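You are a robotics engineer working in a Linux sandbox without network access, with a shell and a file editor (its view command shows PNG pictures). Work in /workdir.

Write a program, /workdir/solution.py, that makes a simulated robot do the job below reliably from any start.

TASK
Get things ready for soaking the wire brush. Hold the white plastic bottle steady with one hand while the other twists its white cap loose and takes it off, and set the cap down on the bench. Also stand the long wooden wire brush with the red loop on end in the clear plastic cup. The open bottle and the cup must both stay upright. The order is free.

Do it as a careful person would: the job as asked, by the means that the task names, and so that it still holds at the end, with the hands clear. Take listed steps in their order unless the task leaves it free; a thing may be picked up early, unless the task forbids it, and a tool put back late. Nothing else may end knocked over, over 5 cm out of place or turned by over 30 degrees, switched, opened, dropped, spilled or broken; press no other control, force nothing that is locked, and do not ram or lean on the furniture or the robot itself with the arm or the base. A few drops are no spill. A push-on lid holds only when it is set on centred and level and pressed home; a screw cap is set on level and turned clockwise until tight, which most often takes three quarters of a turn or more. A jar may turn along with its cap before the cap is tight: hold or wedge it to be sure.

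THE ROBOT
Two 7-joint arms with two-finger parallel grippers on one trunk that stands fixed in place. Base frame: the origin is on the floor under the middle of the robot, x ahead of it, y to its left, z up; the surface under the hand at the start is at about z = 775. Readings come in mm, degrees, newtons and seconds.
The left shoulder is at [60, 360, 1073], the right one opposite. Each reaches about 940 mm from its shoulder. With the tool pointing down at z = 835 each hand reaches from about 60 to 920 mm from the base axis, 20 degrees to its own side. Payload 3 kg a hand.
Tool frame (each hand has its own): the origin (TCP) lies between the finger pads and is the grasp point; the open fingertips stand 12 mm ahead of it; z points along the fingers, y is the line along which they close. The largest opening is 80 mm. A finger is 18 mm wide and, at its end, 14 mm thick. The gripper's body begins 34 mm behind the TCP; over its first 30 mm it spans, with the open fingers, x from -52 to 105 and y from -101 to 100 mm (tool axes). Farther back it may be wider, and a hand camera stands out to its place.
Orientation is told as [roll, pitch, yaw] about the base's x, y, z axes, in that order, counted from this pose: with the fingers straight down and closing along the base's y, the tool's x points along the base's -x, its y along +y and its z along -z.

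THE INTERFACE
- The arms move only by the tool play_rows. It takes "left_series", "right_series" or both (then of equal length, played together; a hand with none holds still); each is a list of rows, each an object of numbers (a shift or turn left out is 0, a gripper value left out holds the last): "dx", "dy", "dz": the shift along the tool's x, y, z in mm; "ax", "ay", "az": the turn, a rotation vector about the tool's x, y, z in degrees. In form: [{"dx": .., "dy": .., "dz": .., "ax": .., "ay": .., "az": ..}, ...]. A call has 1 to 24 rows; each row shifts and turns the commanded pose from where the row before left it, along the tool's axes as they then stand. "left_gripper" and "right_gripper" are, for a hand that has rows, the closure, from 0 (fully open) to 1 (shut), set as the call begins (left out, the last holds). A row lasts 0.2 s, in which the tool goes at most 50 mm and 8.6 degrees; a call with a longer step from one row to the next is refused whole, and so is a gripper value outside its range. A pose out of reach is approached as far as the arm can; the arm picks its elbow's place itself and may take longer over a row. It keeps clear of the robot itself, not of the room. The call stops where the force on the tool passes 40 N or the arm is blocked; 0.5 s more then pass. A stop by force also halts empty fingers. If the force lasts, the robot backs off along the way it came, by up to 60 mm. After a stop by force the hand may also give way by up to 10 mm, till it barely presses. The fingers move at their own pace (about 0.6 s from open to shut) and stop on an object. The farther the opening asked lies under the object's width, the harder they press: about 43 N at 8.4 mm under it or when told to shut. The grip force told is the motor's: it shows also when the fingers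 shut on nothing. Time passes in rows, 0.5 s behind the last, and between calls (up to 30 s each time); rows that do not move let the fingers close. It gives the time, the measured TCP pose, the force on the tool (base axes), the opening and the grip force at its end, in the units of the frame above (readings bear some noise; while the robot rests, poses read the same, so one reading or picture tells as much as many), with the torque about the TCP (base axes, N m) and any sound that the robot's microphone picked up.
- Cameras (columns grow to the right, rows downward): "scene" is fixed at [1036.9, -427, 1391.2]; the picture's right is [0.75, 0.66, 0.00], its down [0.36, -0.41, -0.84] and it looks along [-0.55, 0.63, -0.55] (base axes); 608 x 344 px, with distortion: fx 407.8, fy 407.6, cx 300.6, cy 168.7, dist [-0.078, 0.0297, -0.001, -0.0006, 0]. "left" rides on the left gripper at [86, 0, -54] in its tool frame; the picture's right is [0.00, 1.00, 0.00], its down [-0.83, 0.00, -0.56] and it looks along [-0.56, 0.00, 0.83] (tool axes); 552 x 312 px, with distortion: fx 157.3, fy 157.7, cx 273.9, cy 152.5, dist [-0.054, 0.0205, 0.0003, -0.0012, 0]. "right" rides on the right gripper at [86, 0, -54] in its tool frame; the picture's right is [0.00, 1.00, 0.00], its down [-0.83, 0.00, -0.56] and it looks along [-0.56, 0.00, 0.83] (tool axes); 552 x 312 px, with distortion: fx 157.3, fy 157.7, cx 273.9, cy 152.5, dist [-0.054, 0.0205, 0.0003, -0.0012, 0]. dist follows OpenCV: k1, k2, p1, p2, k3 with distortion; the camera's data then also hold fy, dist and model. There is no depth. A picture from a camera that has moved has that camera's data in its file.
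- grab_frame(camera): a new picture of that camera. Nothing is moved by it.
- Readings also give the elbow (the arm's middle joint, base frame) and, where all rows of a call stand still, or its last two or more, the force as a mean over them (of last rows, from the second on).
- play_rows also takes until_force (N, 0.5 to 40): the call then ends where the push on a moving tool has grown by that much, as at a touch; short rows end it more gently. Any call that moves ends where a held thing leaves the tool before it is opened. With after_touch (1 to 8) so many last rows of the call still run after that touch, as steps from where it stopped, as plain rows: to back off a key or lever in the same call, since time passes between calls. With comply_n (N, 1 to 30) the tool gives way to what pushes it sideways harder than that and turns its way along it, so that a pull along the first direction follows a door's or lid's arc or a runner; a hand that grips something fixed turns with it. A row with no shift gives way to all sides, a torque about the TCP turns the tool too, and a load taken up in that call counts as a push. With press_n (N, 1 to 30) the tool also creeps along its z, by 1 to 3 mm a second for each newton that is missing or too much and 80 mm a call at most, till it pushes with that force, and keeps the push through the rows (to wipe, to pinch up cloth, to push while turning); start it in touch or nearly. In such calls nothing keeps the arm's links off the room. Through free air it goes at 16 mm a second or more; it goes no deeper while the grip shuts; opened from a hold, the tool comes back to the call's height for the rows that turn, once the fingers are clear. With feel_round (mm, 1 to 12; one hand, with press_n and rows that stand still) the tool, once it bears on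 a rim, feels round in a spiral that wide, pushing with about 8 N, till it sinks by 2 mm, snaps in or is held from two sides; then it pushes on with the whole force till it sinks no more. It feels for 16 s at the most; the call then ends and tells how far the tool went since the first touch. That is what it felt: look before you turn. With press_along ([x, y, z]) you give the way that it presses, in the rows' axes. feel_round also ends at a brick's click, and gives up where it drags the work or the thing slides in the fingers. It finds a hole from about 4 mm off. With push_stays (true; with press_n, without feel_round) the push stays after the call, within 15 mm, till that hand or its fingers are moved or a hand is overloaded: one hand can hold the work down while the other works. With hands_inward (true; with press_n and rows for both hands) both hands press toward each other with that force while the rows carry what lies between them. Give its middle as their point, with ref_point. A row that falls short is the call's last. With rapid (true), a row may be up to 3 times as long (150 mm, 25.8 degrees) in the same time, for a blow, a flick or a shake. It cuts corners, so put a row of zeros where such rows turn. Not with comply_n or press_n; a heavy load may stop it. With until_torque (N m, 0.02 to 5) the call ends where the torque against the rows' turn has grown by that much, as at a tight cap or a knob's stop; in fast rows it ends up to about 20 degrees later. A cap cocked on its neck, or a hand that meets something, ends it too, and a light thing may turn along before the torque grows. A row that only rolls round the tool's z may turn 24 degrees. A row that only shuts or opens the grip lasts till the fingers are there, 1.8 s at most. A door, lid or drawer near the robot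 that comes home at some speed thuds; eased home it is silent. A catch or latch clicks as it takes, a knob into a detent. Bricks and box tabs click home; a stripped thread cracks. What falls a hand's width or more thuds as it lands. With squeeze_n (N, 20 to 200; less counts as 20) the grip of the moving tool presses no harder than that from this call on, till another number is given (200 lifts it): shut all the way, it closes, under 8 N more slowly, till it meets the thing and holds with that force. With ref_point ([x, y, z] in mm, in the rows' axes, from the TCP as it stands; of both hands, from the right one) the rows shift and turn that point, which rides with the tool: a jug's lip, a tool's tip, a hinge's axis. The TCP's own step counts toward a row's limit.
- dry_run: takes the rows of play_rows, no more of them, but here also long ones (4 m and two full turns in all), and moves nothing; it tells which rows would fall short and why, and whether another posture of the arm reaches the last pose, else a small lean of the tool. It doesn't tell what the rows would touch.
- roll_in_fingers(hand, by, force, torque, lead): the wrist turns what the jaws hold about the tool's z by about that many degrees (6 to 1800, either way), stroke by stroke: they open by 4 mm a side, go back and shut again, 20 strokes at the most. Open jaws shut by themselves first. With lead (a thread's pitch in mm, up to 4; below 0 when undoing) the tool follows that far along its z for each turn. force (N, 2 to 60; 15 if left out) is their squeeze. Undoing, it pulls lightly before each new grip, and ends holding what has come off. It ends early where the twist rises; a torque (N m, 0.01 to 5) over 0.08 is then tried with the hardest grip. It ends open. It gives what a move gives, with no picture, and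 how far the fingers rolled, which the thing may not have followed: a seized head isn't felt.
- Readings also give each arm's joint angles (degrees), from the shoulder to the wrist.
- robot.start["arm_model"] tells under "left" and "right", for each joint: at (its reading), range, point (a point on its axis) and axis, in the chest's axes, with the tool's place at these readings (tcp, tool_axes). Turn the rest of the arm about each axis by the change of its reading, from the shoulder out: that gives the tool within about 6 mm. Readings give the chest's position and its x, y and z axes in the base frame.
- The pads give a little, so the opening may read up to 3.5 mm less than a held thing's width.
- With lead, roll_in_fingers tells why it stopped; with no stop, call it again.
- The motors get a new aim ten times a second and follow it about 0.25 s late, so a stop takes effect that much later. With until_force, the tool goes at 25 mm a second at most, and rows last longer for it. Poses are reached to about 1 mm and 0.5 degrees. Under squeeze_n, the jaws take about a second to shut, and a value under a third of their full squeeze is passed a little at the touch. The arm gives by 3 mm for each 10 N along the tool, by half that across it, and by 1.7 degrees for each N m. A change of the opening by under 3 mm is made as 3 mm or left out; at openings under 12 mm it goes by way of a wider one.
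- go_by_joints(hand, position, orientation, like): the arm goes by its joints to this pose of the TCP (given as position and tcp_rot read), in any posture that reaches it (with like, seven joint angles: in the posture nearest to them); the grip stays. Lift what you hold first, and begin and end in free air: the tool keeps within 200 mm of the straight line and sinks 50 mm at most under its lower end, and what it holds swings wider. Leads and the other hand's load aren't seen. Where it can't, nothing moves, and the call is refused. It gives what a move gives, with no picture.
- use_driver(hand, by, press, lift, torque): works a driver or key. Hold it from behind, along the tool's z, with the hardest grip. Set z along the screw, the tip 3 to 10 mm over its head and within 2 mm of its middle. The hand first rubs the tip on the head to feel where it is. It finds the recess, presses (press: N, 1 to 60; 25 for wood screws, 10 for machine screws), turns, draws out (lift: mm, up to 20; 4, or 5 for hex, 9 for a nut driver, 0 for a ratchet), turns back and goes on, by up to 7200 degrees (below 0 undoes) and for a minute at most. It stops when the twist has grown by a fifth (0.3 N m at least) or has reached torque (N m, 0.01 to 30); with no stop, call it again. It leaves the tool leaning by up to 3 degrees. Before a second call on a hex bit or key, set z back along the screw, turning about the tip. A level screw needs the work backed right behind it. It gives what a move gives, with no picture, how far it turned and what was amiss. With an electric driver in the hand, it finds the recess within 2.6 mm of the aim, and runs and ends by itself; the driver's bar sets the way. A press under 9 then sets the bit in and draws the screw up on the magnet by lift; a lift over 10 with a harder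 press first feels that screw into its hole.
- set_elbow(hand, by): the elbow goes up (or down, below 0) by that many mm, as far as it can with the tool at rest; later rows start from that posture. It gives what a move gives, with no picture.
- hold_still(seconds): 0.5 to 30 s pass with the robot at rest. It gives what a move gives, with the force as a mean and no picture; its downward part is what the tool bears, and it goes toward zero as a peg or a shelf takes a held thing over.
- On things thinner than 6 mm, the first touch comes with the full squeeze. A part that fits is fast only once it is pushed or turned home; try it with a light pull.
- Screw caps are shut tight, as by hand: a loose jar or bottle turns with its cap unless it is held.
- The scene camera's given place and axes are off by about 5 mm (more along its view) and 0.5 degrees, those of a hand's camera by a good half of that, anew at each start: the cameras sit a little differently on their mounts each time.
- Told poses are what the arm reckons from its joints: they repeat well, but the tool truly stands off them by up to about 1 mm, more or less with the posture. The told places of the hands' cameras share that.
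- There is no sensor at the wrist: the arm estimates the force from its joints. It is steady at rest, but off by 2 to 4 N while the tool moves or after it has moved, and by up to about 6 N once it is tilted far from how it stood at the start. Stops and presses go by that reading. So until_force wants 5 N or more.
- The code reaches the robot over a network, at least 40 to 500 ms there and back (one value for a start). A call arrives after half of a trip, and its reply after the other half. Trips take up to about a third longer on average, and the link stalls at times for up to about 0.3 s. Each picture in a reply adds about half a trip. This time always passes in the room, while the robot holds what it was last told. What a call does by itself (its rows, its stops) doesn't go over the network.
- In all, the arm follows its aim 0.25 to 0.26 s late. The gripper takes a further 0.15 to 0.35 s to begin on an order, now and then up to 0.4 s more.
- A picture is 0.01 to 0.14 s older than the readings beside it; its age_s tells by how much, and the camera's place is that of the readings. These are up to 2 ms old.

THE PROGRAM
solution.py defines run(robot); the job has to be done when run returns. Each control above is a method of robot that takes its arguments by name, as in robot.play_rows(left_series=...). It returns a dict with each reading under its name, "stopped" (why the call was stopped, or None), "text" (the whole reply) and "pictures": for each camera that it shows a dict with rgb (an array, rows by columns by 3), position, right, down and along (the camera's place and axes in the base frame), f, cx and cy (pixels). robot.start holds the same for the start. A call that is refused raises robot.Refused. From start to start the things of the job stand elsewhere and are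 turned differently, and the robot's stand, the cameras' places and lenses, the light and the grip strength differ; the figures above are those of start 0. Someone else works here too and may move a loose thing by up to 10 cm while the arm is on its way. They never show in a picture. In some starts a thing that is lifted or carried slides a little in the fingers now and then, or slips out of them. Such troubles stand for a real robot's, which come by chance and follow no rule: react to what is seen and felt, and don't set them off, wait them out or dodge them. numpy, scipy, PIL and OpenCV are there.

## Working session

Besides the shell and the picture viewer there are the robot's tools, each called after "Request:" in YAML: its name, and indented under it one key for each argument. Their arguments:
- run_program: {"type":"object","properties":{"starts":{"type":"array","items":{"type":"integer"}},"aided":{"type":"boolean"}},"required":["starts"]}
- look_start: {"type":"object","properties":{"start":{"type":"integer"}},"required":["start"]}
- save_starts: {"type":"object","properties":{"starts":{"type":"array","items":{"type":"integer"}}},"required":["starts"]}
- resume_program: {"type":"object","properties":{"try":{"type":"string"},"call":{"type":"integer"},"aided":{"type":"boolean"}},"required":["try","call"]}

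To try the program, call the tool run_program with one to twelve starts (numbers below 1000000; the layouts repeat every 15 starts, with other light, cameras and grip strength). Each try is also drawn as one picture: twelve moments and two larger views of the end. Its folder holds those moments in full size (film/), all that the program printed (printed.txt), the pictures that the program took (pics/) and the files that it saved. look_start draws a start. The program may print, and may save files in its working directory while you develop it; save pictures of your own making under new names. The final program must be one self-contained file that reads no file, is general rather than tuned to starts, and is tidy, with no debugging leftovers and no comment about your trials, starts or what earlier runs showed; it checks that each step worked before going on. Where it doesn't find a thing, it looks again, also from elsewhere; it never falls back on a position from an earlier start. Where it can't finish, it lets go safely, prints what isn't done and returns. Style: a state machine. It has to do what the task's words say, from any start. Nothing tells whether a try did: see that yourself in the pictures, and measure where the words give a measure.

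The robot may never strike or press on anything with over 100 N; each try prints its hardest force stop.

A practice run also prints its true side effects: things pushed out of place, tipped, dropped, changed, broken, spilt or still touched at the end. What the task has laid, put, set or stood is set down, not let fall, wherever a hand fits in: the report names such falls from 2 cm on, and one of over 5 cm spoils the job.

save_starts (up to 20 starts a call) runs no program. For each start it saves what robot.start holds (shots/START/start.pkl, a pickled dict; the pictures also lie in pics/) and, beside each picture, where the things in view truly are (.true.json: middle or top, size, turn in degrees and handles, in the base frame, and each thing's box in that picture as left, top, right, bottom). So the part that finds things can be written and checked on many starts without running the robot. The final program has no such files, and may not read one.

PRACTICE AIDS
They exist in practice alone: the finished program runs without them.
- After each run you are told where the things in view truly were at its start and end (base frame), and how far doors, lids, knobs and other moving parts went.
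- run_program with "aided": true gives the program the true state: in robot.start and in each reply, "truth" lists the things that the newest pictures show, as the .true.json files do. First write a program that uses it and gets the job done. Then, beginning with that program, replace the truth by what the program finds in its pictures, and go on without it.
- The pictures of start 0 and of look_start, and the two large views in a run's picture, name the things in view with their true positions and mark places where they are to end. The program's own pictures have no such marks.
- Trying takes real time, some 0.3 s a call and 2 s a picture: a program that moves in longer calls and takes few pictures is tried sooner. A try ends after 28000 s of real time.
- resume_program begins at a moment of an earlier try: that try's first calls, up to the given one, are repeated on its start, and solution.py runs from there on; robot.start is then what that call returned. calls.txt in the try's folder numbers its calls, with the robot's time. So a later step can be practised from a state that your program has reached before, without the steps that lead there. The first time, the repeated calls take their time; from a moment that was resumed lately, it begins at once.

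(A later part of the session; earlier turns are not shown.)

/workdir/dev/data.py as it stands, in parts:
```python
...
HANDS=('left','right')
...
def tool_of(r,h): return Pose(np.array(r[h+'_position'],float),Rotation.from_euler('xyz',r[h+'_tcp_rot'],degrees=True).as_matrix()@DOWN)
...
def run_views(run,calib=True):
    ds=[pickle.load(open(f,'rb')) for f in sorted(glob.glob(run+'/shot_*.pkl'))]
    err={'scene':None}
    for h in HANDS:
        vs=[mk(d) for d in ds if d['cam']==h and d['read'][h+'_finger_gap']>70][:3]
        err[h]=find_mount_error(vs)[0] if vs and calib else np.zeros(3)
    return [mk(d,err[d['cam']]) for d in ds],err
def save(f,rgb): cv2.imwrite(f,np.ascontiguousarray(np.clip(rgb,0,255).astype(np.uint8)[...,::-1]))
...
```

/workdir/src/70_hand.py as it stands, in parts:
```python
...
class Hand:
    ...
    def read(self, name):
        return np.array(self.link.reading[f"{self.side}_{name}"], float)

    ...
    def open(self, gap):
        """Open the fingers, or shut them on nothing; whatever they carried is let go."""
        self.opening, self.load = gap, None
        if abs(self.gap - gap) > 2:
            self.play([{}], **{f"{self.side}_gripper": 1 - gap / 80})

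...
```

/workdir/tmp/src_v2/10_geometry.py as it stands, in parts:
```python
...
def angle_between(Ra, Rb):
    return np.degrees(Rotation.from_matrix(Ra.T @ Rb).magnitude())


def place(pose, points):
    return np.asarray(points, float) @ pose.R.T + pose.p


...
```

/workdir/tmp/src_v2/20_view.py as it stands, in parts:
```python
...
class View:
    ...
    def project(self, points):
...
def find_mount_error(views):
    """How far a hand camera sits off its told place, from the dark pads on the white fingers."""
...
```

```bash
cd /workdir && cat dev/data.py dev/shots.py dev/sub.py dev/mc.py; cat tmp/plan_all.py | head -60; ls shots/13 shots/13/pics; cat shots/13/pics/*left*.json | head -60
```

```text
import glob,pickle,json,sys,time,re
import numpy as np
DBG={}
def held_at(g): return inverse(g).p[0]
for f in sorted(glob.glob('/workdir/src/[1-8]*.py')): exec(compile(open(f).read().replace('take.merit))\n','take.merit)); DBG[id(found[-1].poses)] = pushed\n').replace('least + 5)):\n                    yield route','least + 5)):\n                    DBG[id(route.poses)] = dragged; yield route'),f,'exec'))
HANDS=('left','right')
np.set_printoptions(suppress=True,precision=1,linewidth=170)
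def tool_of(r,h): return Pose(np.array(r[h+'_position'],float),Rotation.from_euler('xyz',r[h+'_tcp_rot'],degrees=True).as_matrix()@DOWN)
def mk(d,err=np.zeros(3)):
    h=d['cam']
    v=View(d['pic']) if h=='scene' else View(d['pic'],tool_of(d['read'],h),d['read'][h+'_finger_gap'],err)
    v.cam=h; v.truth=d['truth']; v.rgb=d['pic']['rgb']; v.d=d
    return v
def run_views(run,calib=True):
    ds=[pickle.load(open(f,'rb')) for f in sorted(glob.glob(run+'/shot_*.pkl'))]
    err={'scene':None}
    for h in HANDS:
        vs=[mk(d) for d in ds if d['cam']==h and d['read'][h+'_finger_gap']>70][:3]
        err[h]=find_mount_error(vs)[0] if vs and calib else np.zeros(3)
    return [mk(d,err[d['cam']]) for d in ds],err
def save(f,rgb): cv2.imwrite(f,np.ascontiguousarray(np.clip(rgb,0,255).astype(np.uint8)[...,::-1]))
def brush_truth(t):
    t=t['brass brush']; return Pose(at_height(t['centre'],BENCH),turn('z',t['yaw']+90))
def direction(b): return np.degrees(np.arctan2(b.R[1,0],b.R[0,0]))
import sys,pickle,glob,cv2,numpy as np
# shots.py out cols scale run n...
out,cols,sc,run=sys.argv[1],int(sys.argv[2]),float(sys.argv[3]),sys.argv[4]
ims=[]
for n in sys.argv[5:]:
    f=glob.glob(f'{run}/shot_{int(n):03d}_*.pkl')[0]; d=pickle.load(open(f,'rb'))
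    im=cv2.resize(np.ascontiguousarray(np.asarray(d['pic']['rgb'],np.uint8)[...,::-1]),None,fx=sc,fy=sc,interpolation=cv2.INTER_CUBIC)
    cv2.putText(im,f"{n} {d['cam']} {d['state']}",(4,14),0,0.45,(0,255,255),1); ims.append(im)
while len(ims)%cols: ims.append(np.zeros_like(ims[0]))
cv2.imwrite(out,np.vstack([np.hstack(ims[i:i+cols]) for i in range(0,len(ims),cols)]))
def sub(p, old, new, count=1):
    s=open(p).read(); assert old in s, (p, old); open(p,'w').write(s.replace(old,new,count))
def span(p, a, b, new):
    s=open(p).read(); i=s.index(a); j=s.index(b,i+1) if b else len(s); open(p,'w').write(s[:i]+new+s[j:])
# mc.py part parts kind n : planner success after random moves
exec(open('/workdir/tmp/plan_all.py').read().split("if __name__")[0])
def legal(sc,what):
    if what=='brush':
        pts=place(sc.brush,BRUSH_SHAPE); return sc.clearance(pts,{'brush'}).min()>4 and sc.room._look_up(sc.room.bench.astype(float),pts).min()>.5
    f=getattr(sc,what); return sc.clearance((f+15*UP)[None],{what})[0]>46 and sc.room._look_up(sc.room.bench.astype(float),f+ring(40,0,8)).min()>.5
def moved(sc,what,rnd,kind):
    for _ in range(500):
        d=rnd.uniform(50,100)*heading(rnd.uniform(0,360))
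        if kind=='drop': new=sc.changed(brush=Pose(at_height((sc.brush.p+sc.cup)/2+rnd.normal(size=3)*90,BENCH),turn('z',rnd.uniform(0,360))))
        else: new=sc.changed(**{what: shifted(sc.brush,d) if what=='brush' else getattr(sc,what)+d})
        if legal(new,what): return new
def cases(kind,n):
    for i in range(n):
        k=i%15; yield i,k,np.random.default_rng(i)
if __name__=='__main__':
    part,parts,kind,n=int(sys.argv[1]),int(sys.argv[2]),sys.argv[3],int(sys.argv[4]); base={}
    for i,k,rnd in cases(kind,n):
        if k%parts!=part: continue
        t=time.time(); out=[]
        if kind=='drop':
            if k not in base: base[k]=bottle_plan(ideal_scene(k),[])
            sc=moved(base[k],'brush',rnd,kind)
        elif kind=='brush':
            if k not in base: base[k]=bottle_plan(ideal_scene(k),[])
            sc=moved(base[k],'brush',rnd,kind)
        else:
            sc=moved(ideal_scene(k),kind,rnd,kind); sc=sc and bottle_plan(sc,out)
        if sc is None: continue
        pickle.dump({a:b for a,b in vars(sc).items() if a!='room'}|{'brush':tuple(sc.brush)},open(f'/workdir/tmp/mc/{kind}_{i}.pkl','wb'))
        ok=brush_plan(sc,out) and sc.cap is not None
        print(i,k,'OK ' if ok else 'BAD',f'{time.time()-t:.0f}s',' '.join(o.split()[0] for o in out),flush=True)
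exec(open('/workdir/dev/draw.py').read().split("if __na"+"me__")[0])
def first(g):
    return next(iter(g),None)
def options(sc,home):
    j=Job.__new__(Job); j.scene=sc; j.arms=ARMS
    for n,(st,plans) in enumerate(j.ways_to_get_brush()):
        yield {'TAKE_BRUSH':'take','PUSH_BRUSH':'push','DRAG_BRUSH':'drag','TAKE_CAP':'cap','MOVE_BOTTLE':'bottle'}[st.name],n,plans
def brush_plan(sc,out):
    home=sc.bottle_home
    for step in range(5):
      t=time.time()
      for kind,n,plans in options(sc,home):
        r=first(plans)
        if r is None: continue
        T=f'#{n}[{time.time()-t:.0f}s]'
        if kind[:4]=='take':
            g=compose(inverse(r.poses[-1]),sc.brush); fl=int(g.R[0,0]<0)
            out.append(f"  {kind}@{held_at(g):.0f}f{fl}{T} {desc(r)}"); return True
        if kind=='cap':
            c=first(cap_routes(sc,r.arm,r.poses[1],r.postures[1])); out.append(f'  cap{T}')
            if not c: return False
            sc=sc.changed(cap=at_height(c.poses[-1].p,BENCH))
        elif kind=='bottle':
            to=at_height(r.poses[-1].p,BENCH); out.append(f'  bottle{distance(to,home):.0f}{T}'); sc=sc.changed(bottle=to)
        else:
            b=DBG[id(r.poses)]; at=place(inverse(sc.brush),r.poses[2].p)[0]
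            out.append(f"  {kind}@{at:.0f}{T} op={r.opening} {(b.p-sc.brush.p).round()} {angle_between(b.R,sc.brush.R):.0f}deg {desc(r)}"); sc=sc.changed(brush=b)
        break
      else:
        out.append(f"  NONE[{time.time()-t:.0f}s]"); return False
def bottle_plan(sc,out):
    t=time.time(); home=sc.bottle; sc=sc.changed(bottle_home=home)
    hold=first(hold_routes(sc,ARMS,10))
    if not hold:
        m=first(room_making_routes(sc,ARMS,hold_routes))
        if m:
            to=at_height(m.poses[-1].p,BENCH); out.append(f"  move{distance(to,home):.0f} to {to[:2]}"); sc=sc.changed(bottle=to); hold=first(hold_routes(sc,ARMS,10))
        else: hold=first(hold_routes(sc,ARMS,4)); out.append('  tight')
    if not hold: out.append('  NO-OPENING'); return sc
    tw=first(twist_routes(sc,ARMS,hold)); c=first(cap_routes(sc,tw.arm,raised(tw.poses[-1],CAP_LIFT),tw.postures[-1]))
    q=tw.arm.solve(stacked([raised(tw.poses[-1],CAP_LIFT)]),tw.postures[-1][None],10)[0][0]; e=first(exit_routes(sc,hold.arm,hold.poses[1],hold.postures[1],tw.arm.spheres(q,33)))
    out.append(f"  exit{e and (e.poses[1].p-e.poses[0].p)[:2].round()}m{e and round(e.merit)}".replace(' ',''))
    out.append(f"  hold[{time.time()-t:.0f}s] {desc(hold)} twist m={tw.merit:.0f} cap {c and c.poses[-1].p[:2]}")
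    return sc.changed(cap=c and at_height(c.poses[-1].p,BENCH))
if __name__=='__main__':
  for k in map(int,sys.argv[1:]):
    sc=ideal_scene(k); out=[f"== {k} {LAY[k]}"]; sc=bottle_plan(sc,out); brush_plan(sc,out)
    print('\n'.join(out),flush=True)
shots/13:
pics
start.pkl

shots/13/pics:
000_left.json
000_left.png
000_left.true.json
000_right.json
000_right.png
000_right.true.json
000_scene.json
000_scene.png
000_scene.true.json
{"position": [372.9, 251.2, 1161.4], "right": [0.0013, 1.0, 0.0007], "down": [0.8274, -0.0015, 0.5617], "along": [0.5617, -0.0001, -0.8274], "f": 157.3, "cx": 273.9, "cy": 152.5, "fy": 157.7, "dist": [-0.054, 0.0205, 0.0003, -0.0012, 0], "model": "radial", "age_s": 0.101}{"time_s": 0.0, "things": [{"name": "isopropyl bottle", "centre": [595.0, 76.0, 854.0], "size": [76.0, 76.0, 158.0], "yaw": 10.0, "tilt": 0, "foot_top_z": [775.0, 933.0], "box": [180, 130, 224, 179]}, {"name": "brass brush", "centre": [803.0, 54.0, 786.0], "size": [41.0, 208.0, 22.0], "yaw": 0.0, "tilt": 0, "foot_top_z": [775.0, 796.0], "box": [188, 190, 247, 199]}, {"name": "rinse cup", "centre": [707.0, -27.0, 830.0], "size": [80.0, 78.0, 110.0], "yaw": -29.0, "tilt": 0, "foot_top_z": [775.0, 885.0], "box": [153, 164, 192, 208]}, {"name": "isopropyl bottle cap", "centre": [595.0, 76.0, 928.0], "size": [34.0, 34.0, 16.0], "yaw": 10.0, "tilt": 0, "foot_top_z": [920.0, 936.0], "box": [176, 171, 197, 189]}, {"name": "filament dryer lid", "centre": [670.0, -290.0, 888.0], "handles": [[819.0, -290.0, 887.0]], "moves": "turns", "axis": [0.0, -1.0, 0.0], "pivot": [534.0, -290.0, 827.0], "now": -0.0, "shut_open": [0.0, 100.0], "box": [-107, 130, 144, 240]}, {"name": "grey filament spool", "centre": [572.0, 264.0, 808.0], "size": [200.0, 200.0, 66.0], "yaw": -10.0, "tilt": 0, "foot_top_z":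 [775.0, 841.0], "box": [236, 97, 321, 178]}, {"name": "filament dryer plug", "centre": [490.0, -190.0, 830.0], "size": [28.0, 32.0, 26.0], "yaw": -6.0, "tilt": 0, "foot_top_z": [817.0, 843.0], "box": [53, 103, 87, 121]}, {"name": "filament dryer", "centre": [685.0, -290.0, 808.0], "size": [250.0, 311.0, 66.0], "yaw": 90.0, "tilt": 0, "foot_top_z": [775.0, 841.0], "box": [-22, 123, 160, 208]}, {"name": "silver filament spool", "centre": [580.0, 466.0, 808.0], "size": [200.0, 200.0, 66.0], "yaw": -57.0, "tilt": 0, "foot_top_z": [775.0, 841.0], "box": [318, 100, 404, 181]}, {"name": "filament dryer start button", "centre": [818.0, -192.0, 819.0], "handles": [[821.0, -192.0, 822.0]], "moves": "slides", "axis": [-0.71, 0.0, -0.71], "now": -0.0, "shut_open": [0.0, 4.0]}, {"name": "filament dryer cord", "centre": [490.0, -337.0, 790.0], "corners": [[488.0, -214.0, 832.0], [473.0, -412.0, 778.0], [520.0, -410.0, 782.0], [488.0, -214.0, 832.0]], "top_z": 832.0, "box": [-31, 88, 54, 128]}, {"name": "filament dryer heat dial", "centre": [823.0, -325.0, 824.0], "handles": [[824.0, -325.0, 825.0]], "moves": "turns", "axis": [-0.71, 0.0, -0.71], "pivot": [815.0, -325.0, 816.0], "now": 0.0, "shut_open": [0.0, 120.0]}, {"name": "red filament spool", "centre": [773.0, 276.0, 808.0], "size": [200.0, 200.0, 66.0], "yaw": -12.0, "tilt": 0, "foot_top_z": [775.0, 841.0], "box": [248, 170, 314, 221]}]}
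```

```bash
cd /workdir && grep -v '^   shot' runs/033_start13/log.txt | grep -v 'play_rows\|go_by_joints' | cut -c1-260 | sed -n '150,330p' | grep -v 'round bottle\|-33[0-9]\.\|-32[0-9]\.'; python - <<'E'
exec(open('/workdir/dev/data.py').read())
for r in sorted(glob.glob('runs/026_*')+glob.glob('runs/025_*')+glob.glob('runs/033_*')):
    vs,err=run_views(r)
    print(r,len(vs),err['left'],err['right'])
E
ls runs
```

```text
   cpu 0.2
== clear_hands
   cpu 0.0
== survey
    round cup [698.8 -34.8] 0.48 
    fit_brush [796.   47.9 775. ] score 0.22 centre [796.   47.9 786. ] truth [803.0, 54.0, 786.0] turn [ 0.  0. -1.] tipshift [ 3.8 -0.2  0. ]
    fit_brush [ 921.5 -395.   775. ] score 0.08 centre [ 921.5 -395.   786. ] truth [803.0, 54.0, 786.0] turn [  0.    0.  -11.9] tipshift [-26.4   1.7   0. ]
   cpu 4.9
scene [603.2  54.8 775. ] [698.8 -34.8 775. ] None (array([796. ,  47.9, 775. ]), 89) False
truth [609.0, 60.0, 854.0] [707.0, -27.0, 830.0] [398.0, -480.0, 1175.0] [803.0, 54.0, 786.0]
== choose
   cpu 0.3
== set_cap_down
    round cup [681. -28.] 0.29 [0.3, 0.23]
    round cup [682.5 -29. ] 0.28 [0.3, 0.21]
    round cup [681.  -29.8] 0.27 [0.28, 0.16]
    round cup [647.5  10.5] 0.27 [0.32, 0.07]
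    round cup [662.5  -6.8] 0.30 [0.34, -0.01]
    round cup [661.   -4.2] 0.32 [0.34, 0.02]
    round cup [661.2  -6. ] 0.33 [0.34, 0.03]
   cpu 1.3
== clear_hands
   cpu 0.0
== survey
    round cup [598.8  54.8] 0.54 
    round cap [515.  -45.5] 0.63 
    fit_brush [797.1  48.6 775. ] score 0.26 centre [797.1  48.6 786. ] truth [803.0, 54.0, 786.0] turn [ 0.   0.  -1.7] tipshift [3.2 0.4 0. ]
    round cup [705.2 -30.8] 0.37 
    round cap [515. -45.] 0.70 
    fit_brush [797.2  48.7 775. ] score 0.24 centre [797.2  48.7 786. ] truth [803.0, 54.0, 786.0] turn [ 0.   0.  -1.6] tipshift [3.  0.6 0. ]
    round cup [705.  -31.2] 0.42 
    round cap [515.2 -45.2] 0.68 
    fit_brush [796.8  48.6 775. ] score 0.24 centre [796.8  48.6 786. ] truth [803.0, 54.0, 786.0] turn [ 0.   0.  -1.5] tipshift [2.6 0.4 0. ]
   cpu 31.1
scene [605.8  54.8 775. ] [705.  -31.2 775. ] [515.2 -45.2 775. ] (array([796.8,  48.6, 775. ]), 88) False
truth [609.0, 60.0, 854.0] [707.0, -27.0, 830.0] [519.0, -40.0, 783.0] [803.0, 54.0, 786.0]
== choose
   cpu 1.1
== take_brush
   route left merit 22 [] [array([ 719.2,   62.7, 1100. ]), array([794.2,  62.7, 974.3]), array([794.2,  62.7, 789.3])] yaw 88 q [ 40.1  74.8 -40.6  51.1  52.2  65.6  91.3]
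    round cup [706.5 -29. ] 0.47 [0.31, 0.62]
    round cup [705.8 -30.5] 0.50 [0.32, 0.62]
    round cup [706.  -29.8] 0.51 [0.28, 0.62]
    round cup [706.2 -28.5] 0.58 [0.1, 0.63]
    fit_brush [807.8  48.6 775. ] score 0.77 centre [807.8  48.6 786. ] truth [803.0, 54.0, 786.0] turn [0.  0.  1.4] tipshift [8.5 0.2 0. ]
!! the brush isn't seen where it was
   cpu 1.4
== back_off
   cpu 0.0
== clear_hands
   cpu 0.0
== survey
    round cup [599.  54.] 0.54 
    round cap [515.2 -45. ] 0.61 
    fit_brush [797.1  48.9 775. ] score 0.27 centre [797.1  48.9 786. ] truth [803.0, 54.0, 786.0] turn [ 0.   0.  -1.8] tipshift [3.4 0.7 0. ]
    round cup [705. -31.] 0.38 
    round cap [515.5 -44.8] 0.69 
    fit_brush [796.9  49.2 775. ] score 0.24 centre [796.9  49.2 786. ] truth [803.0, 54.0, 786.0] turn [ 0.   0.  -1.6] tipshift [2.7 1.  0. ]
    round cup [705. -31.] 0.43 
    round cap [515.8 -45. ] 0.67 
    fit_brush [796.7  48.6 775. ] score 0.24 centre [796.7  48.6 786. ] truth [803.0, 54.0, 786.0] turn [ 0.   0.  -1.8] tipshift [2.9 0.4 0. ]
   cpu 37.1
scene [606.5  55.2 775. ] [705. -31. 775.] [515.8 -45.  775. ] (array([796.7,  48.6, 775. ]), 88) False
truth [609.0, 60.0, 854.0] [707.0, -27.0, 830.0] [519.0, -40.0, 783.0] [803.0, 54.0, 786.0]
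== choose
   cpu 2.1
== take_brush
   route left merit 21 [] [array([ 718.8,   51.7, 1100. ]), array([793.8,  51.7, 974.8]), array([793.8,  51.7, 789.8])] yaw 88 q [ 39.   74.  -37.7  51.3  53.7  64.5  89.8]
    round cup [706.5 -30.5] 0.51 [0.34, 0.62]
    round cup [706.2 -30.2] 0.49 [0.27, 0.63]
    round cup [706.2 -29.5] 0.48 [0.28, 0.63]
    round cup [693.2 -95. ] 0.53 [0.02, 0.54]
!! the cup is 65 mm from where it was
   cpu 1.3
== back_off
   cpu 0.0
== clear_hands
   cpu 0.0
== survey
    round cup [598.8  54. ] 0.55 
    round cap [515.5 -45.5] 0.63 
    fit_brush [796.4  48.9 775. ] score 0.31 centre [796.4  48.9 786. ] truth [803.0, 54.0, 786.0] turn [ 0.   0.  -1.5] tipshift [2.1 0.7 0. ]
    round cup [690.5 -97. ] 0.41 
    round cap [515.2 -45. ] 0.70 
    fit_brush [796.4  49.7 775. ] score 0.29 centre [796.4  49.7 786. ] truth [803.0, 54.0, 786.0] turn [ 0.   0.  -1.2] tipshift [1.6 1.6 0. ]
    round cup [ 687.2 -104. ] 0.43 
    round cap [515.5 -45. ] 0.67 
    fit_brush [796.4  48.7 775. ] score 0.28 centre [796.4  48.7 786. ] truth [803.0, 54.0, 786.0] turn [ 0.   0.  -1.5] tipshift [2.3 0.5 0. ]
   cpu 28.5
scene [606.2  55.2 775. ] [ 687.2 -104.   775. ] [515.5 -45.  775. ] (array([796.4,  48.7, 775. ]), 88) False
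truth [609.0, 60.0, 854.0] [694.0, -93.0, 830.0] [519.0, -40.0, 783.0] [803.0, 54.0, 786.0]
== choose
   cpu 2.3
== take_brush
   route left merit 21 [] [array([ 718.8,   62.7, 1100. ]), array([793.8,  62.7, 974.8]), array([793.8,  62.7, 789.8])] yaw 82 q [ 34.8  71.6 -29.9  51.8  45.4  63.5  85.2]
    round cup [696.8 -98. ] 0.56 [0.39, 0.56]
    round cup [694. -97.] 0.54 [0.23, 0.56]
    round cup [693.2 -96.8] 0.55 [0.06, 0.56]
    round cup [693.  -96.5] 0.56 [0.01, 0.56]
    fit_brush [807.4  48.2 775. ] score 0.78 centre [807.4  48.2 786. ] truth [803.0, 54.0, 786.0] turn [0.  0.  0.9] tipshift [ 9.2 -0.3  0. ]
!! the brush isn't seen where it was
   cpu 1.3
== back_off
   cpu 0.0
== clear_hands
   cpu 0.0
== survey
    round cup [599.8  54.2] 0.57 
    round cap [515.  -45.8] 0.63 
    fit_brush [796.8  48.9 775. ] score 0.30 centre [796.8  48.9 786. ] truth [803.0, 54.0, 786.0] turn [ 0.   0.  -1.1] tipshift [1.9 0.7 0. ]
    round cup [690.2 -97. ] 0.40 
    round cap [515.5 -45. ] 0.70 
    fit_brush [796.8  49.3 775. ] score 0.28 centre [796.8  49.3 786. ] truth [803.0, 54.0, 786.0] turn [ 0.  0. -1.] tipshift [1.6 1.2 0. ]
    round cup [690.8 -97. ] 0.42 
    round cap [515.5 -45.2] 0.68 
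    fit_brush [796.7  48.6 775. ] score 0.28 centre [796.7  48.6 786. ] truth [803.0, 54.0, 786.0] turn [ 0.   0.  -1.3] tipshift [2.  0.5 0. ]
   cpu 27.9
scene [606.5  55.2 775. ] None [515.5 -45.2 775. ] (array([796.7,  48.6, 775. ]), 89) False
truth [609.0, 60.0, 854.0] [694.0, -93.0, 830.0] [519.0, -40.0, 783.0] [803.0, 54.0, 786.0]
== choose
   cpu 0.0
== finish
   cpu 0.0
runs/025_start6 3 [0. 0. 0.] [0. 0. 0.]
runs/026_start10 107 [ 1.3 -1.2 -4. ] [ 0.7  0.5 -3.2]
runs/026_start11 99 [ 1.   0.2 -4.3] [ 5.3 -3.5 -4. ]
runs/026_start12 61 [-0.4  1.8 -2.3] [-0.8 -0.8 -4.4]
runs/026_start13 117 [-0.9  1.1  4.6] [ 1.5 -1.2 -1.3]
runs/026_start14 98 [-0.  -0.5 -1.5] [ 2.  -3.1 -5.4]
runs/033_start12 110 [-0.9  1.5 -2.3] [-1.3 -0.9 -4.4]
runs/033_start13 226 [-0.9  1.   4.6] [ 1.3 -1.3 -1.4]
runs/033_start7 103 [-0.6 -0.4  2.4] [ 3.2 -0.1 -6.8]
002_start0
003_start0
004_start8
005_start14
006_start0
006_start1
006_start2
006_start4
006_start5
006_start6
007_start0
007_start11
007_start4
007_start9
008_start11
008_start9
009_start0
010_start0
010_start5
011_start1
011_start2
011_start4
011_start9
012_start1
013_start1
014_start1
015_start4
016_start2
017_start2
018_start2
019_start2
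020_start14
021_start14
022_start3
022_start6
022_start7
022_start8
023_start6
024_start6
025_start6
026_start10
026_start11
026_start12
026_start13
026_start14
027_start13
028_start13
029_start13
030_start14
031_start14
032_start14
033_start12
033_start13
033_start7
```

```bash
cd /workdir && python dev/shots.py tmp/a.png 3 1.2 runs/033_start13 1 2 3 4 5 6 7 8 9; grep -h '"f"' shots/*/pics/000_left.json | python -c "
import sys,re
s=sys.stdin.read()
print(set(re.findall(r'\"f\": [^m]*',s)))"
```

```text
{'"f": 157.3, "cx": 273.9, "cy": 152.5, "fy": 157.7, "dist": [-0.054, 0.0205, 0.0003, -0.0012, 0], "'}
```

View /workdir/tmp/a.png

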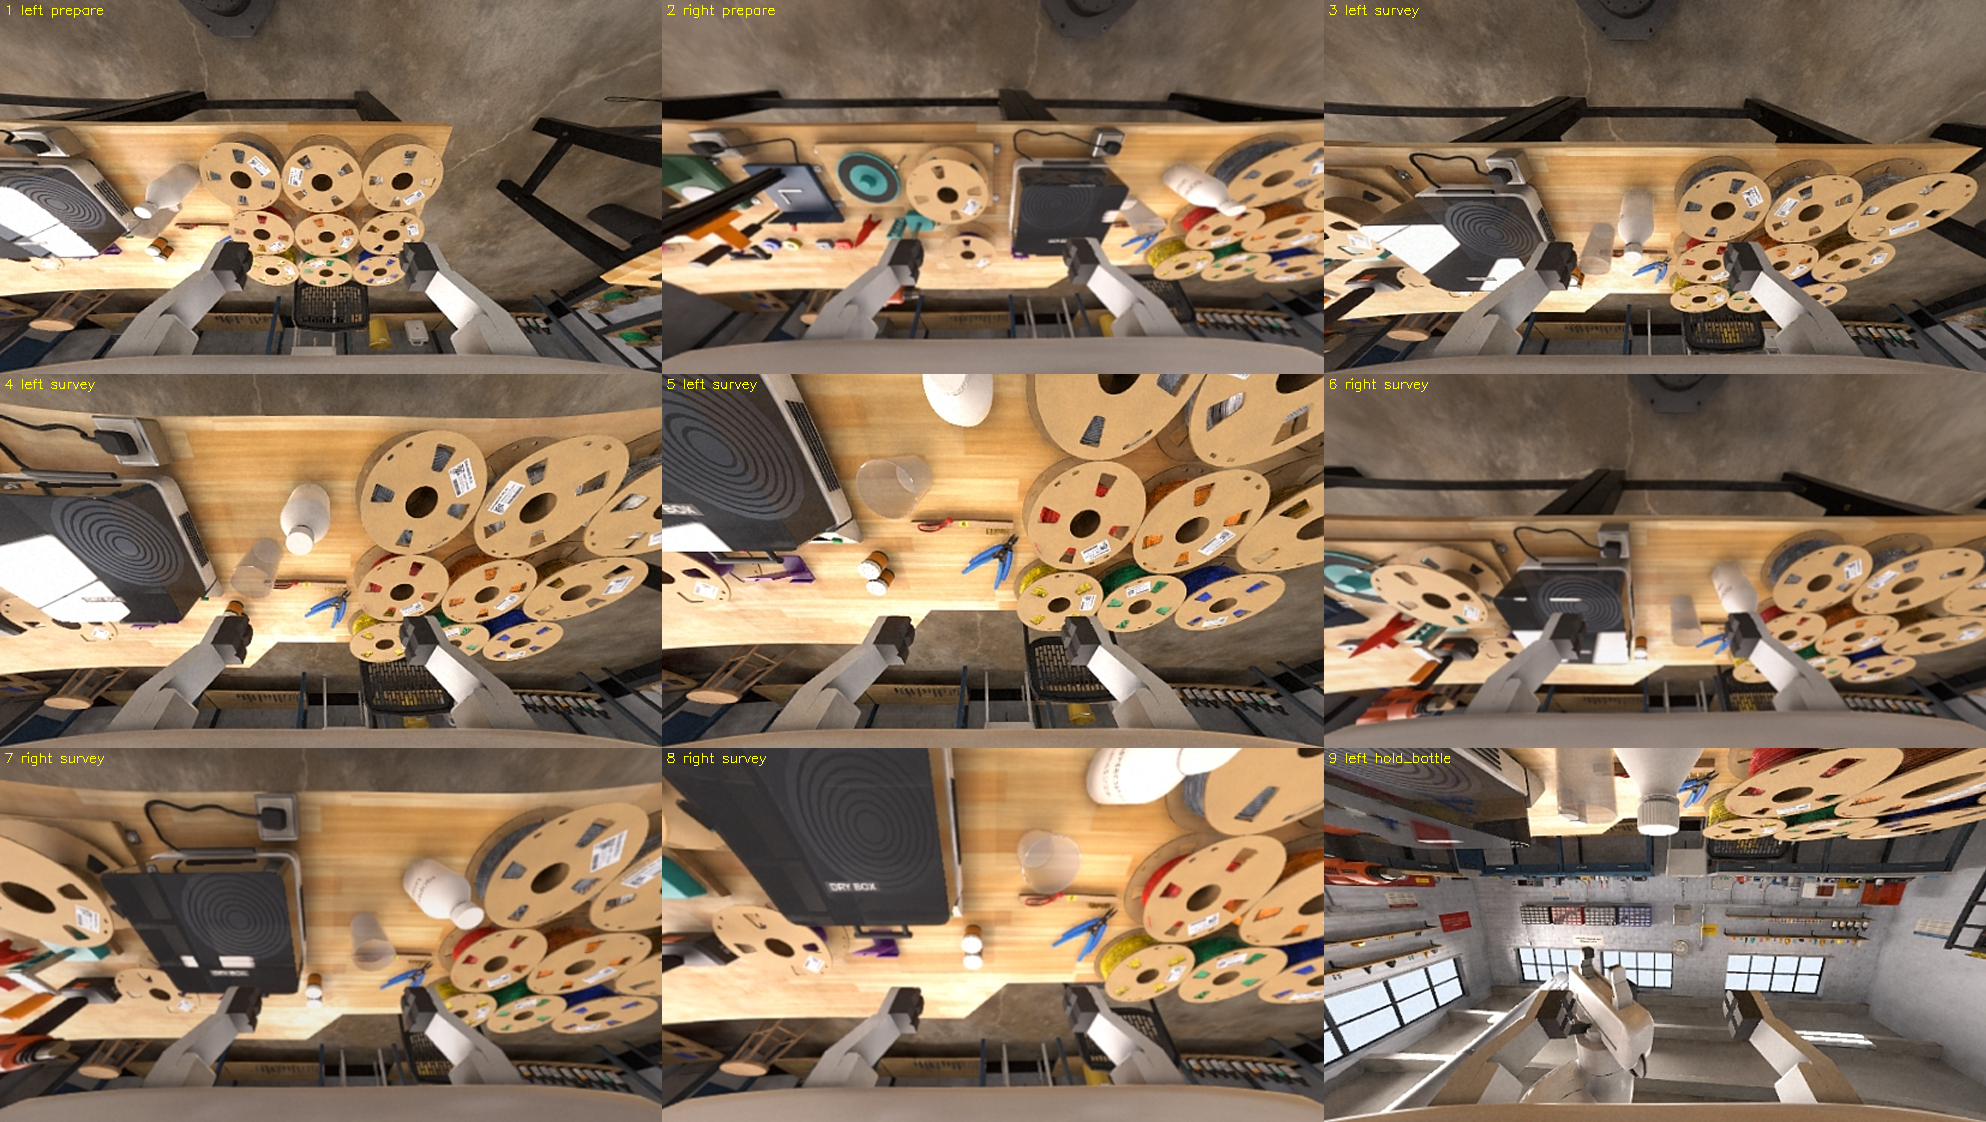

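```bash
cd /workdir && cat > dev/ba.py <<'E'
exec(open('/workdir/dev/data.py').read())
from scipy.optimize import least_squares
def undist(v,uv):
    K=np.array([[v.focal[0],0,v.centre[0]],[0,v.focal[1],v.centre[1]],[0,0,1]])
    return cv2.undistortPointsIter(uv.reshape(-1,1,2).astype(float),K,v.dist,None,None,(3,30,1e-9)).reshape(-1,2)
def feats(v):
    g=cv2.cvtColor(np.asarray(v.rgb,np.uint8),cv2.COLOR_RGB2GRAY)
    m=cv2.erode((v.open>0).astype(np.uint8),np.ones((15,15)))
    k,d=cv2.SIFT_create(contrastThreshold=0.02,enable_precise_upscale=True).detectAndCompute(g,m)
    return np.array([p.pt for p in k]),d
def rays(v,uv,x):
    # x: pos(3), rot(3 deg, tool frame), df %, dcx, dcy
    uv=(uv-v.centre-x[7:9])/(1+x[6]/100)+v.centre
    n=np.c_[undist(v,uv),np.ones(len(uv))]
    n/=np.linalg.norm(n,axis=1,keepdims=True)
    T=v.tool.R
    return v.origin+T@x[:3], n@v.axes@(T@Rotation.from_rotvec(x[3:6],degrees=True).as_matrix()@T.T).T
def resid(pairs,x):
    out=[]
    for a,ua,b,ub in pairs:
        oa,ra=rays(a,ua,x); ob,rb=rays(b,ub,x)
        t=ob-oa; t=t/np.linalg.norm(t)
        e=np.einsum('ij,ij->i',np.cross(ra,rb),np.broadcast_to(t,ra.shape))
        out.append(157*e/np.sqrt((np.cross(ra,t)**2).sum(1)+(np.cross(rb,t)**2).sum(1)))
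    return np.concatenate(out)
def pairs_of(vs,gate=4):
    F=[feats(v) for v in vs]; P=[]
    for i,j in itertools.combinations(range(len(vs)),2):
        if np.linalg.norm(vs[i].origin-vs[j].origin)<40: continue
        m=[a for a,b in cv2.BFMatcher().knnMatch(F[i][1],F[j][1],k=2) if a.distance<0.7*b.distance]
        if len(m)<10: continue
        ua,ub=F[i][0][[a.queryIdx for a in m]],F[j][0][[a.trainIdx for a in m]]
        r=resid([(vs[i],ua,vs[j],ub)],np.zeros(9)); k=np.abs(r)<gate
        if k.sum()>=8: P.append((vs[i],ua[k],vs[j],ub[k]))
    return P
def solve(P,idx):
    def full(y): x=np.zeros(9); x[idx]=y; return x
    s=least_squares(lambda y:resid(P,full(y)),np.zeros(len(idx)),loss='cauchy',f_scale=0.4,diff_step=None,x_scale=1.0)
    sd=np.sqrt(np.diag(np.linalg.inv(s.jac.T@s.jac)))*0.4
    return full(s.x),sd,np.median(np.abs(s.fun)),len(s.fun)
if __name__=='__main__':
  np.set_printoptions(precision=2)
  for run in sys.argv[1:]:
    vs,_=run_views(run,calib=False); _,err=run_views(run)
    for h in HANDS:
        V=[]
        for v in vs:
            if v.cam==h and all(np.linalg.norm(v.origin-w.origin)>50 or angle_between(v.tool.R,w.tool.R)>20 for w in V): V.append(v)
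        P=pairs_of(V[:25])
        print(run,h,len(V),len(P),'pads',err[h],'med0',np.median(np.abs(resid(P,np.zeros(9)))).round(2))
        for idx in ([0,1,2,3,4,5],list(range(9))):
            x,sd,m,n=solve(P,idx); print('   ',x,'sd',sd,round(m,3),n)
E
OMP_NUM_THREADS=1 timeout 550 python dev/ba.py runs/033_start13 runs/033_start12 runs/033_start7
```

```text
bash:  7351 Killed                     OMP_NUM_THREADS=1 timeout 550 python dev/ba.py runs/033_start13 runs/033_start12 runs/033_start7
```

```bash
cd /workdir && free -m && python - <<'E'
import re
s=open('dev/ba.py').read()
s=s[:s.index("if __name__")]+'''
def load(run): return [pickle.load(open(f,'rb')) for f in sorted(glob.glob(run+'/shot_*.pkl'))]
def distinct(ds,h,n=25):
    V=[]
    for d in ds:
        if d['cam']!=h or len(V)>=n: continue
        t=tool_of(d['read'],h)
        if all(np.linalg.norm(t.p-w.tool.p)>50 or angle_between(t.R,w.tool.R)>20 for w in V): V.append(mk(d))
    return V
if __name__=='__main__':
  np.set_printoptions(precision=2)
  for run in sys.argv[1:]:
    ds=load(run)
    for h in HANDS:
        V=distinct(ds,h); P=pairs_of(V)
        print(run,h,len(V),len(P),'pads',find_mount_error(V[:1])[0],'med0',np.median(np.abs(resid(P,np.zeros(9)))).round(2))
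        for idx in ([0,1,2,3,4,5],list(range(9))):
            x,sd,m,n=solve(P,idx); print('   ',x,'sd',sd,round(m,3),n,flush=True)
'''
open('dev/ba.py','w').write(s)
E
OMP_NUM_THREADS=1 timeout 550 python dev/ba.py runs/033_start13 runs/033_start12 runs/033_start7
```

```text
               total        used        free      shared  buff/cache   available
Mem:            3984         246        3835          13          52        3737
Swap:              0           0           0
runs/033_start13 left 19 68 pads [ 6.9  -3.4   0.15] med0 0.21
    [-2.19  1.38  9.28 -0.15  0.09 -0.39  0.    0.    0.  ] sd [ 0.82  0.7  10.22  0.06  0.06  0.03] 0.167 2579
    [-2.38  0.06  9.66 -0.06 -0.08 -0.3   0.36 -0.91  0.67] sd [1.19 0.81 9.78 0.06 0.16 0.04 0.33 0.32 0.53] 0.165 2579
runs/033_start13 right 19 80 pads [ 1.1  -1.4  -1.55] med0 0.2
    [ 2.42 -1.52 14.61 -0.35 -0.44 -0.19  0.    0.    0.  ] sd [ 0.47  0.52 19.26  0.04  0.04  0.03] 0.151 3297
    [ 3.28 -2.5  20.22 -0.33 -0.4  -0.16  0.25 -0.4  -0.43] sd [ 0.64  0.74 19.91  0.04  0.11  0.04  0.21  0.27  0.39] 0.149 3297
runs/033_start12 left 18 56 pads [-1.1  1.5 -2.2] med0 0.14
    [ 0.6   1.8  -2.27 -0.19 -0.08  0.03  0.    0.    0.  ] sd [0.26 0.4  0.65 0.04 0.03 0.03] 0.12 2675
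    [ 1.07  1.21 -2.9  -0.17 -0.01  0.05  0.27 -0.31 -0.19] sd [0.3  0.46 0.86 0.06 0.08 0.04 0.16 0.27 0.31] 0.119 2675
runs/033_start12 right 17 41 pads [-1.2  -0.95 -4.25] med0 0.22
    [-0.59 -0.33 -3.88 -0.03 -0.44  0.18  0.    0.    0.  ] sd [0.47 0.45 1.09 0.03 0.04 0.04] 0.145 1304
    [-0.26 -0.63 -4.31  0.   -0.39  0.2   0.12 -0.27 -0.15] sd [0.55 0.54 1.15 0.06 0.14 0.05 0.18 0.28 0.52] 0.139 1304
runs/033_start7 left 17 28 pads [-0.8  -0.75  2.55] med0 0.17
    [ 0.32  0.51  9.   -0.03 -0.2  -0.09  0.    0.    0.  ] sd [ 0.64  0.9  10.63  0.07  0.06  0.06] 0.157 1462
    [ 1.39 -0.3  -7.12  0.08 -0.33 -0.02  0.76 -0.61  0.64] sd [ 0.78  0.9  11.79  0.09  0.24  0.08  0.48  0.33  0.96] 0.147 1462
runs/033_start7 right 14 29 pads [ 3.2  -0.25 -6.85] med0 0.13
    [  1.85  -1.81 -23.51  -0.2   -0.02  -0.43   0.     0.     0.  ] sd [ 1.62  2.62 15.53  0.08  0.08  0.05] 0.104 1548
    [  2.89  -1.96 -21.25  -0.14   0.1   -0.41  -0.04  -0.34  -0.52] sd [ 1.91  2.94 16.07  0.12  0.19  0.08  0.33  0.46  0.69] 0.104 1548
```

```bash
cd /workdir && cat > tmp/pad1.py <<'E'
exec(open('/workdir/dev/ba.py').read().split('if __na'+'me__')[0])
ds=load('runs/033_start13'); V=[mk(d) for d in ds[:8] if d['cam']=='left']
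for v in V: print(find_mount_error([v]))
print(find_mount_error(V))
along = np.linspace(0.1, 0.9, 9)[:, None]
corner, tip, heel = np.array([[9.6, 8.7, -5.5], [9.6, 8.7, 12.0], [-7.9, 8.7, -5.5]])
seam = np.vstack([corner + along * (tip - corner), corner + along * (heel - corner)])
rows=[]
for v in V[:2]:
  row=[]
  for s in (1,-1):
    c=v.project(place(v.tool,[0,s*50,0])).astype(int); S=8
    im=cv2.resize(np.asarray(v.rgb,np.uint8)[c[1]-35:c[1]+35,c[0]-45:c[0]+45],None,fx=S,fy=S,interpolation=cv2.INTER_CUBIC)
    for e,col in (([6.9,-3.4,0.15],(255,0,0)),([-0.9,1,4.6],(0,255,0))):
        for p in v.project(place(v.tool,(seam+[0,v.gap/2,0])*[1,s,1]-e)):
            cv2.circle(im,tuple(((p-c+[45,35]+0.5)*S).astype(int)),2,col,-1)
    row.append(im)
  rows.append(np.hstack(row[::-1]))
save('tmp/a.png',np.vstack(rows))
E
OMP_NUM_THREADS=1 python tmp/pad1.py
```

```text
(array([ 6.9, -3.4,  0.2]), np.float32(0.296502))
(array([-0.4,  0.6,  4.6]), np.float32(0.32278386))
(array([-0.8,  1.3,  4.8]), np.float32(0.3062253))
(array([-1.1,  1. ,  4.6]), np.float32(0.30742085))
(array([-1.1,  1. ,  4.6]), np.float32(0.28304324))
```

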